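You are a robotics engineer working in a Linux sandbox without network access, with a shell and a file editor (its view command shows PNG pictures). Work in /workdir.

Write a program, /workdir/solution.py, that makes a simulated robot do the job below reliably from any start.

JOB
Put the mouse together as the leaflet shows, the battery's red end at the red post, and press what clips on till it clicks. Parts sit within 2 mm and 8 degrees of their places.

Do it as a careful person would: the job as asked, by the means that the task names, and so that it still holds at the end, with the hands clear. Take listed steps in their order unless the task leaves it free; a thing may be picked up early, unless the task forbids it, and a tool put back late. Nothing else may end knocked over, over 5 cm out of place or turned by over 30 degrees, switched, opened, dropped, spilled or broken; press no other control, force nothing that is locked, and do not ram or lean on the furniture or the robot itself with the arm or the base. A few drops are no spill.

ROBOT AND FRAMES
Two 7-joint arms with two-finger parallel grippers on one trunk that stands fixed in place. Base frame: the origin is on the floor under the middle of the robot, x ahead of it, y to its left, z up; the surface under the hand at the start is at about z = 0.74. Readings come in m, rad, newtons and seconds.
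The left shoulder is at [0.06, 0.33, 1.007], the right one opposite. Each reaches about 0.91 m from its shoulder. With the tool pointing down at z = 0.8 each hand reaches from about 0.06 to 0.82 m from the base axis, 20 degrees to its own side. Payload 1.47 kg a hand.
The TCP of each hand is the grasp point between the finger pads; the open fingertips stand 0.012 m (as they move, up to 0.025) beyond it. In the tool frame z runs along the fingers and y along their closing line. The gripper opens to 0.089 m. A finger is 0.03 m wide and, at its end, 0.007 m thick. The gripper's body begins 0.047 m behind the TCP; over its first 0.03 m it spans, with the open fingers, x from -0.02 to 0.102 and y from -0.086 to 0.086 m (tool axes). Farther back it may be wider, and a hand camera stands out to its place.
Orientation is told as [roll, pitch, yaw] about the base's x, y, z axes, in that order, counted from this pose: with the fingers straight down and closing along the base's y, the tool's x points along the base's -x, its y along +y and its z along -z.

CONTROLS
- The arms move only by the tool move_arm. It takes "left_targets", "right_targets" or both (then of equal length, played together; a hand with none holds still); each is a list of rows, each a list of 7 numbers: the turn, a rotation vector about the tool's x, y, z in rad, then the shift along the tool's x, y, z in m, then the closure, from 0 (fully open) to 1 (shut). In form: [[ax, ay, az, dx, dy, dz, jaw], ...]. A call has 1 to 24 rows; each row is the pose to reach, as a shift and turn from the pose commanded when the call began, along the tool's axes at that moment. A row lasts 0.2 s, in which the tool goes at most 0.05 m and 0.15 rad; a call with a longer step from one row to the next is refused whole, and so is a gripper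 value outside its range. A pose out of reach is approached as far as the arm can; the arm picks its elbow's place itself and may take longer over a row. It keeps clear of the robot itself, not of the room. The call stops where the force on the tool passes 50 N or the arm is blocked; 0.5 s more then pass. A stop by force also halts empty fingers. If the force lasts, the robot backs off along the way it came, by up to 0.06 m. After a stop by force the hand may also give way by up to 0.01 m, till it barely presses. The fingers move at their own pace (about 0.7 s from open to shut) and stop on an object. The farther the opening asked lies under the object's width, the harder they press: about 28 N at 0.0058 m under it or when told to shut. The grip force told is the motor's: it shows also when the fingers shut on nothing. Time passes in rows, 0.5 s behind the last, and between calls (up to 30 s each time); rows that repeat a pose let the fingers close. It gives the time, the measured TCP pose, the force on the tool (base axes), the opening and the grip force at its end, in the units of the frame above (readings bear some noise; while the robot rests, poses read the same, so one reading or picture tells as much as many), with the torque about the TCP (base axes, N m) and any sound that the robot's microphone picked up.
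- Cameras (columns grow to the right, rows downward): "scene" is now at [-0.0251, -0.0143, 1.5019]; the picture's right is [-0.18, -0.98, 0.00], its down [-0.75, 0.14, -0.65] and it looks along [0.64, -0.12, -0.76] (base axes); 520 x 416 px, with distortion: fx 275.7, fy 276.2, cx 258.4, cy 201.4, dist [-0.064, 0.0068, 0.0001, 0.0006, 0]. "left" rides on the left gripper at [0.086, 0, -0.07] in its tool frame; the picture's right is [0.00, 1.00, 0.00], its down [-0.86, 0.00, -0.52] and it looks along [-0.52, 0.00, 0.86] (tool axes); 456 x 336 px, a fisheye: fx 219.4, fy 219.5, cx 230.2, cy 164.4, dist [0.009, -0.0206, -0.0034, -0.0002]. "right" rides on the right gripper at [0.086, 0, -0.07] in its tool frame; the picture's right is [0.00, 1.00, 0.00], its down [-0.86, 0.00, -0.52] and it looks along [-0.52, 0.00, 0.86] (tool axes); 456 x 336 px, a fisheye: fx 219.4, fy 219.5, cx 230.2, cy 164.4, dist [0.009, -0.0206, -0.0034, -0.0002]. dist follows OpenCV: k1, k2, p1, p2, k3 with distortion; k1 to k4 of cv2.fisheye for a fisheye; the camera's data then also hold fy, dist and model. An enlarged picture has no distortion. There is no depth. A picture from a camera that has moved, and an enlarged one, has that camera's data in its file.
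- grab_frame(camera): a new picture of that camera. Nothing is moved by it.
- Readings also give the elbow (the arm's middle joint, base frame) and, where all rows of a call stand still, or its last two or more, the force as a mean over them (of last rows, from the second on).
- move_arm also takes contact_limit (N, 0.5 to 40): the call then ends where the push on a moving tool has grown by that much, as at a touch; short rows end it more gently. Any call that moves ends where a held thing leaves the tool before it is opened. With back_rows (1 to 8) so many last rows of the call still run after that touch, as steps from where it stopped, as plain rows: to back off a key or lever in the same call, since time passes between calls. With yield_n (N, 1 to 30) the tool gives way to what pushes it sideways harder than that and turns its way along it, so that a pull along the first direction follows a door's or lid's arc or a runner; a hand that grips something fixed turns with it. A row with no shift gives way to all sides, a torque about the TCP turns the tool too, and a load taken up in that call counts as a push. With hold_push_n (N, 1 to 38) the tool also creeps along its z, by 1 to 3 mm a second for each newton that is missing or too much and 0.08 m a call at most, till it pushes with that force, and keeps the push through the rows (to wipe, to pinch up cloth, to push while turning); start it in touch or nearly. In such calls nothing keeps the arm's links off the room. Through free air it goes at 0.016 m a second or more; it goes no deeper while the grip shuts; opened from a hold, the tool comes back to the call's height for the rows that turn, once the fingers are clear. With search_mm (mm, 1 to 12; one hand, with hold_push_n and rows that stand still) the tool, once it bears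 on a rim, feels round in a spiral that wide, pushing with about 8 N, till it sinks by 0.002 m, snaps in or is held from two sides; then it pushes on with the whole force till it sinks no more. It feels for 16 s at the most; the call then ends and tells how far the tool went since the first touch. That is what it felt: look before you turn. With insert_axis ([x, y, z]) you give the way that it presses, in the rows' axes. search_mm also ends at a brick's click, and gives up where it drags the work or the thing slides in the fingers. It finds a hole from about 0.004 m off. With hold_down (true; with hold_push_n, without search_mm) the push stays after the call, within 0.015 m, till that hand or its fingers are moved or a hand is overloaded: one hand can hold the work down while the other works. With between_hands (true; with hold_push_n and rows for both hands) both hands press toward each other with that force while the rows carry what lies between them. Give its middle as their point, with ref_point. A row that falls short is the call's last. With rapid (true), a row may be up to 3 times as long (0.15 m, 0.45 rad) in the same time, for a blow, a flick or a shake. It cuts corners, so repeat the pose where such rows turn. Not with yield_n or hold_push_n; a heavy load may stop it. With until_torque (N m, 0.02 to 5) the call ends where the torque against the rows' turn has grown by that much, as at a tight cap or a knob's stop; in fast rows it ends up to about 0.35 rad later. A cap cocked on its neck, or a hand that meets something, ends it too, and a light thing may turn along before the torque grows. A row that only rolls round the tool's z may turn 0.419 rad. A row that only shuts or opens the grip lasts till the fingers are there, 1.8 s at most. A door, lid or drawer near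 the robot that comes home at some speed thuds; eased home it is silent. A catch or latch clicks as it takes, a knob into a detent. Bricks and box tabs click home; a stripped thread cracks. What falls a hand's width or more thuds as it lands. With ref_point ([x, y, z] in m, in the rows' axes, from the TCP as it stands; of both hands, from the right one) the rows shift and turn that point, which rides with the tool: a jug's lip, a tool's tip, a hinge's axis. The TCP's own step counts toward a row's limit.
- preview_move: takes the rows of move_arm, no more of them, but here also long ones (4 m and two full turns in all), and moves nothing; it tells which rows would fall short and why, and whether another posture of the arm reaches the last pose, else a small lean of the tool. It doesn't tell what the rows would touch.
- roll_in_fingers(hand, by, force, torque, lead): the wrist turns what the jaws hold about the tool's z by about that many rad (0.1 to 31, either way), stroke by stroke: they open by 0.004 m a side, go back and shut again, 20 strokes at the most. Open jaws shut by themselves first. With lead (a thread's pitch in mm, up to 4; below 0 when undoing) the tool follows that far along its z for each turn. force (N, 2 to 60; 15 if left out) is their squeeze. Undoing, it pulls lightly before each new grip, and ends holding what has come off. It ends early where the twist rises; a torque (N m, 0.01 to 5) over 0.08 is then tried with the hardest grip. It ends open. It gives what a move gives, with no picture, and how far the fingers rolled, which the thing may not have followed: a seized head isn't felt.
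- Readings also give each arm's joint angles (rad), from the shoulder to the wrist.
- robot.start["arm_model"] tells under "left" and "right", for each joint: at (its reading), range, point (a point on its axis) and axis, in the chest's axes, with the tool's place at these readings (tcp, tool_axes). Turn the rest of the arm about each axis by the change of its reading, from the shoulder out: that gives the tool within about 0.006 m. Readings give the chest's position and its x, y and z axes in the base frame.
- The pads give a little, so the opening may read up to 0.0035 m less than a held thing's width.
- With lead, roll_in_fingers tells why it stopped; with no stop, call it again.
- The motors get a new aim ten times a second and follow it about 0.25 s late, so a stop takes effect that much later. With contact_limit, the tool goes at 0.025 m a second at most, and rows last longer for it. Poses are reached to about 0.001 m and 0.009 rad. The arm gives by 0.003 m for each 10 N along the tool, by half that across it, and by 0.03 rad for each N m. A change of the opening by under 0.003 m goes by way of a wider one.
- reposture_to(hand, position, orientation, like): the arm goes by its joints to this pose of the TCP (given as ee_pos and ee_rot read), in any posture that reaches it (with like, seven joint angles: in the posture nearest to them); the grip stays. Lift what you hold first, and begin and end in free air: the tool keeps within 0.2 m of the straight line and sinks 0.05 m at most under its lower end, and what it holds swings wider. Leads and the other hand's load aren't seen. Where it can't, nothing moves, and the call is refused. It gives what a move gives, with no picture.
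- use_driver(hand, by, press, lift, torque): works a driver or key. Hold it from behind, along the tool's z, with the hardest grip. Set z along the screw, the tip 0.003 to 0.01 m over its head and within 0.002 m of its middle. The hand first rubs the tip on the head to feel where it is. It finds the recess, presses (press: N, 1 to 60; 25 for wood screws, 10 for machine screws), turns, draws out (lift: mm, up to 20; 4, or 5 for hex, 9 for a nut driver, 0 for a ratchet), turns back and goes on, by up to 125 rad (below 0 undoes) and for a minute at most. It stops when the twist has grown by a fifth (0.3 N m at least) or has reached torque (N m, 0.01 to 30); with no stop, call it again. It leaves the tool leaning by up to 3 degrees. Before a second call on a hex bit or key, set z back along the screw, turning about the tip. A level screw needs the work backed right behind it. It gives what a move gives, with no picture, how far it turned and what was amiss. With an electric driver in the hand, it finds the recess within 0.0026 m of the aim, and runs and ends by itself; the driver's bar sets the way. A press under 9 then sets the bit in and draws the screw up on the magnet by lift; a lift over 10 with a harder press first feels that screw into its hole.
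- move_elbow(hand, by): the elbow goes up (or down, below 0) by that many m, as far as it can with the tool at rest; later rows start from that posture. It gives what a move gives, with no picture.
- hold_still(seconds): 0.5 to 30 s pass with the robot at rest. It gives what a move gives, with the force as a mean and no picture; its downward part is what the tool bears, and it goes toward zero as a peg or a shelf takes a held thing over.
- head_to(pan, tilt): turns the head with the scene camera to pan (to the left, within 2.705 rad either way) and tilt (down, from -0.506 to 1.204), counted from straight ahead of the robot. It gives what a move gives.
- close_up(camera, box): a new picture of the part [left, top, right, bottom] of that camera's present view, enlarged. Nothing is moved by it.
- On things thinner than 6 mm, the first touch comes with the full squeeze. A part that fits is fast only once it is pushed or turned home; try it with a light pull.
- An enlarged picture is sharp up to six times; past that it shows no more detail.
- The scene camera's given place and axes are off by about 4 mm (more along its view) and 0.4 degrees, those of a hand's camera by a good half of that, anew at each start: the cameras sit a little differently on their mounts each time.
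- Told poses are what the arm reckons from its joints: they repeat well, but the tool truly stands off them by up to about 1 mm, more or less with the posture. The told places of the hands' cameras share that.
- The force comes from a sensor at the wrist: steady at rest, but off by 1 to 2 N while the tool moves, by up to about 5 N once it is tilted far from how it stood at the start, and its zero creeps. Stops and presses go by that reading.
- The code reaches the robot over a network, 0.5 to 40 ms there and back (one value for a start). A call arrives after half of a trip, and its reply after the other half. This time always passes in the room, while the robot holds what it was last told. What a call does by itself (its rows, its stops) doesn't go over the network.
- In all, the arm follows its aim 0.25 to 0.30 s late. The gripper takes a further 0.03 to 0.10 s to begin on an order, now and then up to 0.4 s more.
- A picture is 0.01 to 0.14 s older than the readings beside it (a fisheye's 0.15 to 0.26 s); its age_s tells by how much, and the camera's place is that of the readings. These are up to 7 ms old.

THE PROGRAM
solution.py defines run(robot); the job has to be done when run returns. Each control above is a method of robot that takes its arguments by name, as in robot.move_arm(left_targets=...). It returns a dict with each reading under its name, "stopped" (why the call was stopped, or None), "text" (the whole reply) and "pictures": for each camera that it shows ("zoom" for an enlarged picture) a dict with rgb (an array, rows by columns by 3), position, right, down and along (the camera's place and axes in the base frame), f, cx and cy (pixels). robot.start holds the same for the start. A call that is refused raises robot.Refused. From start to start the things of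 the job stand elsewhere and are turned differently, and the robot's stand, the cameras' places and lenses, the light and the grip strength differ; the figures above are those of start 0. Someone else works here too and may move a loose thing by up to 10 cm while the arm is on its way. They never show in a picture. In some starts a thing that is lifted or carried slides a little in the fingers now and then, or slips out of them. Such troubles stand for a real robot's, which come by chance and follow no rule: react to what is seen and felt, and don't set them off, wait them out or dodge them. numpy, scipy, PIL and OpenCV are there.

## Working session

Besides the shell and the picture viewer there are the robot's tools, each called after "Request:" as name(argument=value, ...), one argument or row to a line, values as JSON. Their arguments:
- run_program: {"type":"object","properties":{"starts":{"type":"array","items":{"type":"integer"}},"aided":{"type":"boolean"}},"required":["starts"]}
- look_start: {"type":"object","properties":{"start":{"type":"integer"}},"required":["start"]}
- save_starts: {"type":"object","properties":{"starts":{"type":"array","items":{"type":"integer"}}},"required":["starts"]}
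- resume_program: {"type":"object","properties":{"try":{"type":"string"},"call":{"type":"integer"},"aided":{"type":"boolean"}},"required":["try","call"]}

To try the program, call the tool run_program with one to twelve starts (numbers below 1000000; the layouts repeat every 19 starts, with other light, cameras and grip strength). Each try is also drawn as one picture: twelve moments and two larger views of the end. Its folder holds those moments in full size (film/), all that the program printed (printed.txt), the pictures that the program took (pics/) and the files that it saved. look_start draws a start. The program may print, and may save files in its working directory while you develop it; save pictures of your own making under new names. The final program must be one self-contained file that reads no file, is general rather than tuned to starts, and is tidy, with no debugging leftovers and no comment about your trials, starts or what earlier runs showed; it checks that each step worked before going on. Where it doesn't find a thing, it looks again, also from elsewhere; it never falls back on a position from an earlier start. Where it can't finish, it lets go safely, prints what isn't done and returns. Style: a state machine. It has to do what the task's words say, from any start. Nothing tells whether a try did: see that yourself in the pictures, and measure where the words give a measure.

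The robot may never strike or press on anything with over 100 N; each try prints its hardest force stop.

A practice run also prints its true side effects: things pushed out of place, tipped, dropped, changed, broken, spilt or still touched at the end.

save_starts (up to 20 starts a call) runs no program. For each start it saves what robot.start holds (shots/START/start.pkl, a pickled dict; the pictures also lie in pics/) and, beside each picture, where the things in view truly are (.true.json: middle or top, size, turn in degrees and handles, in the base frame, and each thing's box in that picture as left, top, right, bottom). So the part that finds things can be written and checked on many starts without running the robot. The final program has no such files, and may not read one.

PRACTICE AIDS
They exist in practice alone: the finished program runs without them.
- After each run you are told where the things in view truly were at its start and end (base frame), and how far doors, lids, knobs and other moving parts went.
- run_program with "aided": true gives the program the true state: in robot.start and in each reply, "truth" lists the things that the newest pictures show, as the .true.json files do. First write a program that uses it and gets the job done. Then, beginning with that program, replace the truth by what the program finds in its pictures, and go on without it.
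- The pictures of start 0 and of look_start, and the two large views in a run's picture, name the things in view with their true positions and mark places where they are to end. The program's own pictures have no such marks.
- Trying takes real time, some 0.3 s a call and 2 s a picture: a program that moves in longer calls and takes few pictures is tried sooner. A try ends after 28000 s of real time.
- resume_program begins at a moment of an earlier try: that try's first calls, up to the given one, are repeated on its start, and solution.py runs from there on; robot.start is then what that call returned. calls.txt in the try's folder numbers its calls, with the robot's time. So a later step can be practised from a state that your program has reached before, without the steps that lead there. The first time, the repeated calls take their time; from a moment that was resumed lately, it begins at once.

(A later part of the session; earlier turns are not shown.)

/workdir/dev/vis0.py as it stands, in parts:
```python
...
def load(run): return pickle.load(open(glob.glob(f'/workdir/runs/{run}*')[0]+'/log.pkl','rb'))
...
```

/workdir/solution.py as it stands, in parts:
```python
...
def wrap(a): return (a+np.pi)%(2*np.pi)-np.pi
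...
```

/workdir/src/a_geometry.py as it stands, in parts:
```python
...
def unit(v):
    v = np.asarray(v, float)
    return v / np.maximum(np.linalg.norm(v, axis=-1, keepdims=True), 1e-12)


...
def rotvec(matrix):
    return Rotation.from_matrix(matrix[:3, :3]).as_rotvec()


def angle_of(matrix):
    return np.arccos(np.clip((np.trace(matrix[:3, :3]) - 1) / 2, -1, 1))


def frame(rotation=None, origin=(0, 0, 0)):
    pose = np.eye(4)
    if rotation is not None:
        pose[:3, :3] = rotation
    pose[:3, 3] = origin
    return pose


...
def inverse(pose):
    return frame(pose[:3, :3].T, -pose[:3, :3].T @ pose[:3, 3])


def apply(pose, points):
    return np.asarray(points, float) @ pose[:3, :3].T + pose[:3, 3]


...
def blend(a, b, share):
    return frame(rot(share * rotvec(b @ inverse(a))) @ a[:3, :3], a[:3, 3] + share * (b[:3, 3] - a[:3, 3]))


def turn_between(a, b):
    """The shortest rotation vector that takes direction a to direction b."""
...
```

```bash
cd /workdir
cat > src/c_arm.py <<'EOF'


# ---------------------------------------------------------------- arms

FULL_OPENING = 88.7
MOUNT = frame(rot(EY * -31.14 * DEG) @ rot(EZ * 90 * DEG), (85.67, 0, -70.29))
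FINGERS_DOWN = np.diag([1., -1., -1.])
WRIST_BEHIND, WRIST_OFFSET, STRETCH = 247., 76., 648.


class Failure(Exception):
    """A step did not work; the state machine decides what to do about it."""


def tip_of(opening):
    """How far the fingertips stand beyond the TCP."""
    return np.sqrt(55 ** 2 - (opening / 2 - 9) ** 2) - 29.7


def tool_axes(heading, lean=(0, 0, 0)):
    """Fingers down with the camera toward the heading, then leant by a rotation vector."""
    return rot(lean) @ rot(EZ * heading) @ FINGERS_DOWN


class Rig:
    """The robot's controls and its latest readings."""

    def __init__(self, robot):
        self.robot, self.readings = robot, dict(robot.start)
        self.arms = [Arm(self, 'left'), Arm(self, 'right')]

    def call(self, control, **arguments):
        try:
            reply = getattr(self.robot, control)(**arguments)
        except self.robot.Refused as refusal:
            raise Failure(f'{control} was refused: {refusal}')
        self.readings.update(reply)
        return reply

    def other(self, arm):
        return self.arms[arm is self.arms[0]]


class Arm:
    """One arm: its kinematics, its moves and its gripper."""

    def __init__(self, rig, side):
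        self.rig, self.side, self.sign = rig, side, 1 if side == 'left' else -1
        start = rig.readings
        model, chest = start['arm_model'][side], np.array(start['chest axes']).T
        chest = frame(chest, 1000 * np.array(start['chest position']))
        self.zero, self.limits = np.array(model['at']), np.array(model['range'])
        self.pivots = apply(chest, 1000 * np.array(model['point']))
        self.axes = unit(np.array(model['axis']) @ chest[:3, :3].T)
        tool = Rotation.from_matrix(np.array(model['tool_axes']).T).as_matrix()
        self.tool = chest @ frame(tool, 1000 * np.array(model['tcp']))
        self.shoulder = apply(chest, (60, 330 * self.sign, 0))
        self.lens = start['pictures'][side]
        self.mount, self.bias = MOUNT, np.zeros(3)
        self.aim, self.jaw = self.pose, self.opening

    def reading(self, name):
        return np.array(self.rig.readings[f'{self.side}_{name}'], float)

    @property
    def pose(self):
        axes = Rotation.from_euler('xyz', self.reading('ee_rot')).as_matrix() @ np.diag([-1., 1., -1.])
        return frame(axes, 1000 * self.reading('ee_pos') + self.bias)

    @property
    def opening(self):
        return 1000 * float(self.reading('opening'))

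    @property
    def force(self):
        return self.reading('ft_force')

    def forward(self, joints):
        """The tool's pose, and a point on each joint's axis with its direction."""
        pose, pivots, axes = np.eye(4), [], []
        for pivot, axis, angle in zip(self.pivots, self.axes, joints - self.zero):
            pivots.append(apply(pose, pivot))
            axes.append(pose[:3, :3] @ axis)
            rotation = rot(axis * angle)
            pose = pose @ frame(rotation, pivot - rotation @ pivot)
        return pose @ self.tool, np.array(pivots), np.array(axes)

    def attitude(self, pose):
        """The tool's lean, and its spin counted from where the camera faces away from the shoulder."""
        lean = turn_between(-EZ, pose[:3, 2])
        x = rot(-lean) @ pose[:3, 0]
        return lean, wrap(np.arctan2(x[1], x[0]) - self.bearing(pose[:3, 3] - WRIST_BEHIND * pose[:3, 2]))

    def bearing(self, point):
        return np.arctan2(point[1] - self.shoulder[1], point[0] - self.shoulder[0])

    def posed(self, position, lean, spin):
        wrist = position + WRIST_BEHIND * rot(lean) @ EZ
        return frame(tool_axes(self.bearing(wrist) + spin, lean), position)

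    def slack(self, pose):
        """How much farther the arm could stretch at this pose."""
        span = pose[:3, 3] - WRIST_BEHIND * pose[:3, 2] - self.shoulder
        along = span @ pose[:3, 2]
        return STRETCH - np.hypot(along, np.sqrt(max(span @ span - along ** 2, 0)) - WRIST_OFFSET)

    def solve(self, pose):
        """Joint angles of the natural, elbow-up posture at this pose, or None."""
        if self.slack(pose) < 2:
            return None
        lean, spin = self.attitude(pose)
        bearing = self.bearing(pose[:3, 3] - WRIST_BEHIND * pose[:3, 2])
        joints = np.array([-self.sign * bearing, 0.4, 0, 1.6, 0, 1.2, self.sign * spin])
        for step in range(60):
            reached, pivots, axes = self.forward(joints)
            miss = np.r_[pose[:3, 3] - reached[:3, 3], 250 * rotvec(pose @ inverse(reached))]
            if np.linalg.norm(miss) < 0.5:
                within = (joints > self.limits[:, 0] + 0.2) & (joints < self.limits[:, 1] - 0.2)
                return joints if within.all() else None
            jacobian = np.vstack([np.cross(axes, reached[:3, 3] - pivots).T, 250 * axes.T])
            change = jacobian.T @ np.linalg.solve(jacobian @ jacobian.T + 60 * np.eye(6), miss)
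            joints = joints + change * min(1, 0.4 / np.abs(change).max())
        return None

    def run(self, poses, stride=40., rest=0, **options):
        """Go through the poses in straight rows; the reason if the arm was stopped, else None."""
        rows, previous = [], self.aim
        for pose in poses:
            count = max(np.linalg.norm(pose[:3, 3] - previous[:3, 3]) / stride,
                        angle_of(inverse(previous) @ pose) / (0.13 * min(stride / 20, 1)), 1)
            rows += [blend(previous, pose, share) for share in np.linspace(0, 1, int(np.ceil(count)) + 1)[1:]]
            previous = pose
        rows += [previous] * rest
        closure = float(np.clip(1 - self.jaw / FULL_OPENING, 0, 1))
        for first in range(0, len(rows), 24):
            steps = [inverse(self.aim) @ pose for pose in rows[first:first + 24]]
            targets = [[*map(float, rotvec(step)), *map(float, step[:3, 3] / 1000), closure] for step in steps]
            reply = self.rig.call('move_arm', **{f'{self.side}_targets': targets}, **options)
            self.aim = self.aim @ steps[-1]
            short = np.linalg.norm(self.aim[:3, 3] - self.pose[:3, 3]) > 4 + 0.4 * np.linalg.norm(self.force)
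            if reply['stopped'] or short or 'hold_push_n' in options:
                self.aim = self.pose
                return reply['stopped'] or ('the arm fell short' if 'hold_push_n' not in options else None)
        return None

    def go(self, *poses, **options):
        reason = self.run(poses, **options)
        if reason:
            raise Failure(f'{self.side} arm: {reason}')

    def way(self, start, goal, spin=None):
        """Poses from start to goal that turn the wrist the way round which its last joint allows."""
        (lean0, spin0), (lean1, spin1) = self.attitude(start), self.attitude(goal)
        spin0 = spin0 if spin is None else spin + wrap(spin0 - spin)
        count = 1 + int(max(np.linalg.norm(goal[:3, 3] - start[:3, 3]) / 36,
                            (abs(spin1 - spin0) + np.linalg.norm(lean1 - lean0)) / 0.11))
        return [self.posed(start[:3, 3] + k * (goal[:3, 3] - start[:3, 3]), lean0 + k * (lean1 - lean0),
                           spin0 + k * (spin1 - spin0)) for k in np.arange(1, count + 1) / count]

    @property
    def spin(self):
        return self.sign * self.reading('joint angles')[6]

    def set_jaw(self, opening, rest=1):
        self.jaw = min(opening, FULL_OPENING)
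        self.go(self.aim, rest=rest)
EOF
cat > dev/build.sh <<'EOF'
#!/bin/bash
# usage: dev/build.sh [dev/eN.py]  -> solution.py
cd /workdir; cat src/*.py "$@" > solution.py
EOF
chmod +x dev/build.sh
cat > dev/e10.py <<'EOF'

import pickle,time
def run(robot):
    t0=time.time(); rig=Rig(robot); T=robot.start['truth']; T=T['things'] if isinstance(T,dict) else T
    pos={t['name']:t['centre'] for t in T}; log=[]
    if 'green project board' in pos: b=np.array(pos['green project board'][:2])+[0.03,0]
    elif 'cream basket' in pos: b=np.array(pos['cream basket'][:2])+[0.085,-0.468]
    else: b=np.array(pos['mouse circuit board'][:2])+[0.095,-0.13]
    c=time.process_time(); w=time.time(); a=np.random.rand(300,300)
    for k in range(300): np.sin(a).sum()
    print('bench',round(time.process_time()-c,2),round(time.time()-w,2))
    for a in rig.arms:
        goal=a.posed(np.array([370,a.sign*400,1000.]),np.zeros(3),-a.sign*0.6)
        a.go(*a.way(a.aim,goal,a.spin)); print(a.side,a.reading('joint angles'),np.round(a.solve(goal),2))
    rig.call('head_to',pan=float(np.arctan2(b[1],b[0])),tilt=0.87); rig.call('hold_still',seconds=1.0)
    r=rig.call('grab_frame',camera='scene'); p=r['pictures']['scene']; log.append(dict(tag='scene',pic=p,truth=r.get('truth'),base=b))
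    for dv in (-.085,.085):
      for du in (-.28,0,.28):
        d=np.array([b[0]-0.05,b[1],0.755])-p['position']; u=p['cx']+p['f']*((d@p['right'])/(d@p['along'])+du); v=p['cy']+p['f']*((d@p['down'])/(d@p['along'])+dv); w=p['f']*0.165
        r=rig.call('close_up',camera='scene',box=[float(u-w),float(v-w*.8),float(u+w),float(v+w*.8)]); log.append(dict(tag='szoom',pic=r['pictures']['zoom'],truth=r.get('truth')))
    pickle.dump(log,open('log.pkl','wb')); print('real',round(time.time()-t0),list(r.keys())[:6],r['text'][:150])
EOF
dev/build.sh dev/e10.py; python3 - <<'EOF'
exec(open('/workdir/solution.py').read()); print(MOUNT.round(4))
class R: start=pickle.load(open('/workdir/shots/0/start.pkl','rb'))
rig=Rig(R())
for a in rig.arms:
    print(a.pose.round(2), a.forward(a.reading('joint angles'))[0].round(2), a.attitude(a.pose), a.spin, a.solve(a.pose), a.reading('joint angles'),a.limits.tolist())
    for r in (700,715,720,725): 
        g=a.posed(a.shoulder*[1,1,0]+[r,0,790],np.zeros(3),0.); t=time.time(); print(r,a.slack(g),a.solve(g),time.time()-t)
EOF
```

```text
[[  0.      -0.8559  -0.5171  85.67  ]
 [  1.       0.       0.       0.    ]
 [  0.      -0.5171   0.8559 -70.29  ]
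 [  0.       0.       0.       1.    ]]
[[-1.0000e+00 -0.0000e+00  0.0000e+00  4.4680e+02]
 [-0.0000e+00  1.0000e+00  0.0000e+00  1.1960e+02]
 [ 0.0000e+00  0.0000e+00 -1.0000e+00  1.0105e+03]
 [ 0.0000e+00  0.0000e+00  0.0000e+00  1.0000e+00]] [[-1.00000e+00 -0.00000e+00 -0.00000e+00  4.46570e+02]
 [-0.00000e+00  1.00000e+00 -0.00000e+00  1.19220e+02]
 [ 0.00000e+00 -0.00000e+00 -1.00000e+00  1.01021e+03]
 [ 0.00000e+00  0.00000e+00  0.00000e+00  1.00000e+00]] (array([ 0., -0.,  0.]), np.float64(-2.6418091734846483)) -2.621 [ 4.98081862e-01 -1.22198378e-01  1.39805198e-04  2.04930878e+00
 -4.70584151e-05  1.21440955e+00 -2.64174128e+00] [ 0.712 -0.124 -0.202  2.049 -0.026  1.215 -2.621] [[-3.05433, 3.05433], [-2.02458, 2.05949], [-3.05433, 3.05433], [-0.05236, 3.15905], [-3.05433, 3.05433], [-1.65806, 3.10669], [-3.05433, 3.05433]]
700 23.274452259234067 [ 3.65176518e-04  1.04818049e+00  2.00450051e-04  9.48294419e-01
 -3.56919138e-04  1.14504543e+00  1.64407028e-04] 0.001649618148803711
715 8.291464806041517 [ 3.79226224e-04  1.16289930e+00  2.51016358e-04  7.39255370e-01
 -4.07788729e-04  1.23918108e+00  1.59117691e-04] 0.0013356208801269531
720 3.296959833443907 [ 3.87455347e-04  1.21691857e+00  2.81777804e-04  6.40338676e-01
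 -4.38555509e-04  1.28378518e+00  1.55778481e-04] 0.0016331672668457031
725 -1.6976296709108283 None 1.811981201171875e-05
[[-1.0000e+00 -0.0000e+00  0.0000e+00  4.6610e+02]
 [-0.0000e+00  1.0000e+00  0.0000e+00 -3.1430e+02]
 [-0.0000e+00  0.0000e+00 -1.0000e+00  1.0403e+03]
 [ 0.0000e+00  0.0000e+00  0.0000e+00  1.0000e+00]] [[-1.00000e+00 -0.00000e+00 -0.00000e+00  4.65450e+02]
 [-0.00000e+00  1.00000e+00  0.00000e+00 -3.14980e+02]
 [ 0.00000e+00  0.00000e+00 -1.00000e+00  1.03983e+03]
 [ 0.00000e+00  0.00000e+00  0.00000e+00  1.00000e+00]] (array([ 4.99997917e-06, -9.99987500e-04,  0.00000000e+00]), np.float64(3.1077409751487615)) 2.787 None [ 1.148 -0.456 -0.918  2.075 -0.365  1.37  -2.787] [[-3.05433, 3.05433], [-2.02458, 2.05949], [-3.05433, 3.05433], [-0.05236, 3.15905], [-3.05433, 3.05433], [-1.65806, 3.10669], [-3.05433, 3.05433]]
700 23.274452259234067 [-2.05322973e-04  1.04845352e+00 -2.89040275e-04  9.48154293e-01
  2.14699541e-04  1.14494703e+00 -1.16931357e-04] 0.00142669677734375
715 8.291464806041517 [-2.20832151e-04  1.16316861e+00 -3.47237346e-04  7.39156371e-01
  2.77238276e-04  1.23904524e+00 -1.11917886e-04] 0.0014526844024658203
720 3.296959833443907 [-2.30995305e-04  1.21717003e+00 -3.80154051e-04  6.40288330e-01
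  3.11954811e-04  1.28361855e+00 -1.07857481e-04] 0.0013332366943359375
725 -1.6976296709108283 None 1.52587890625e-05
```

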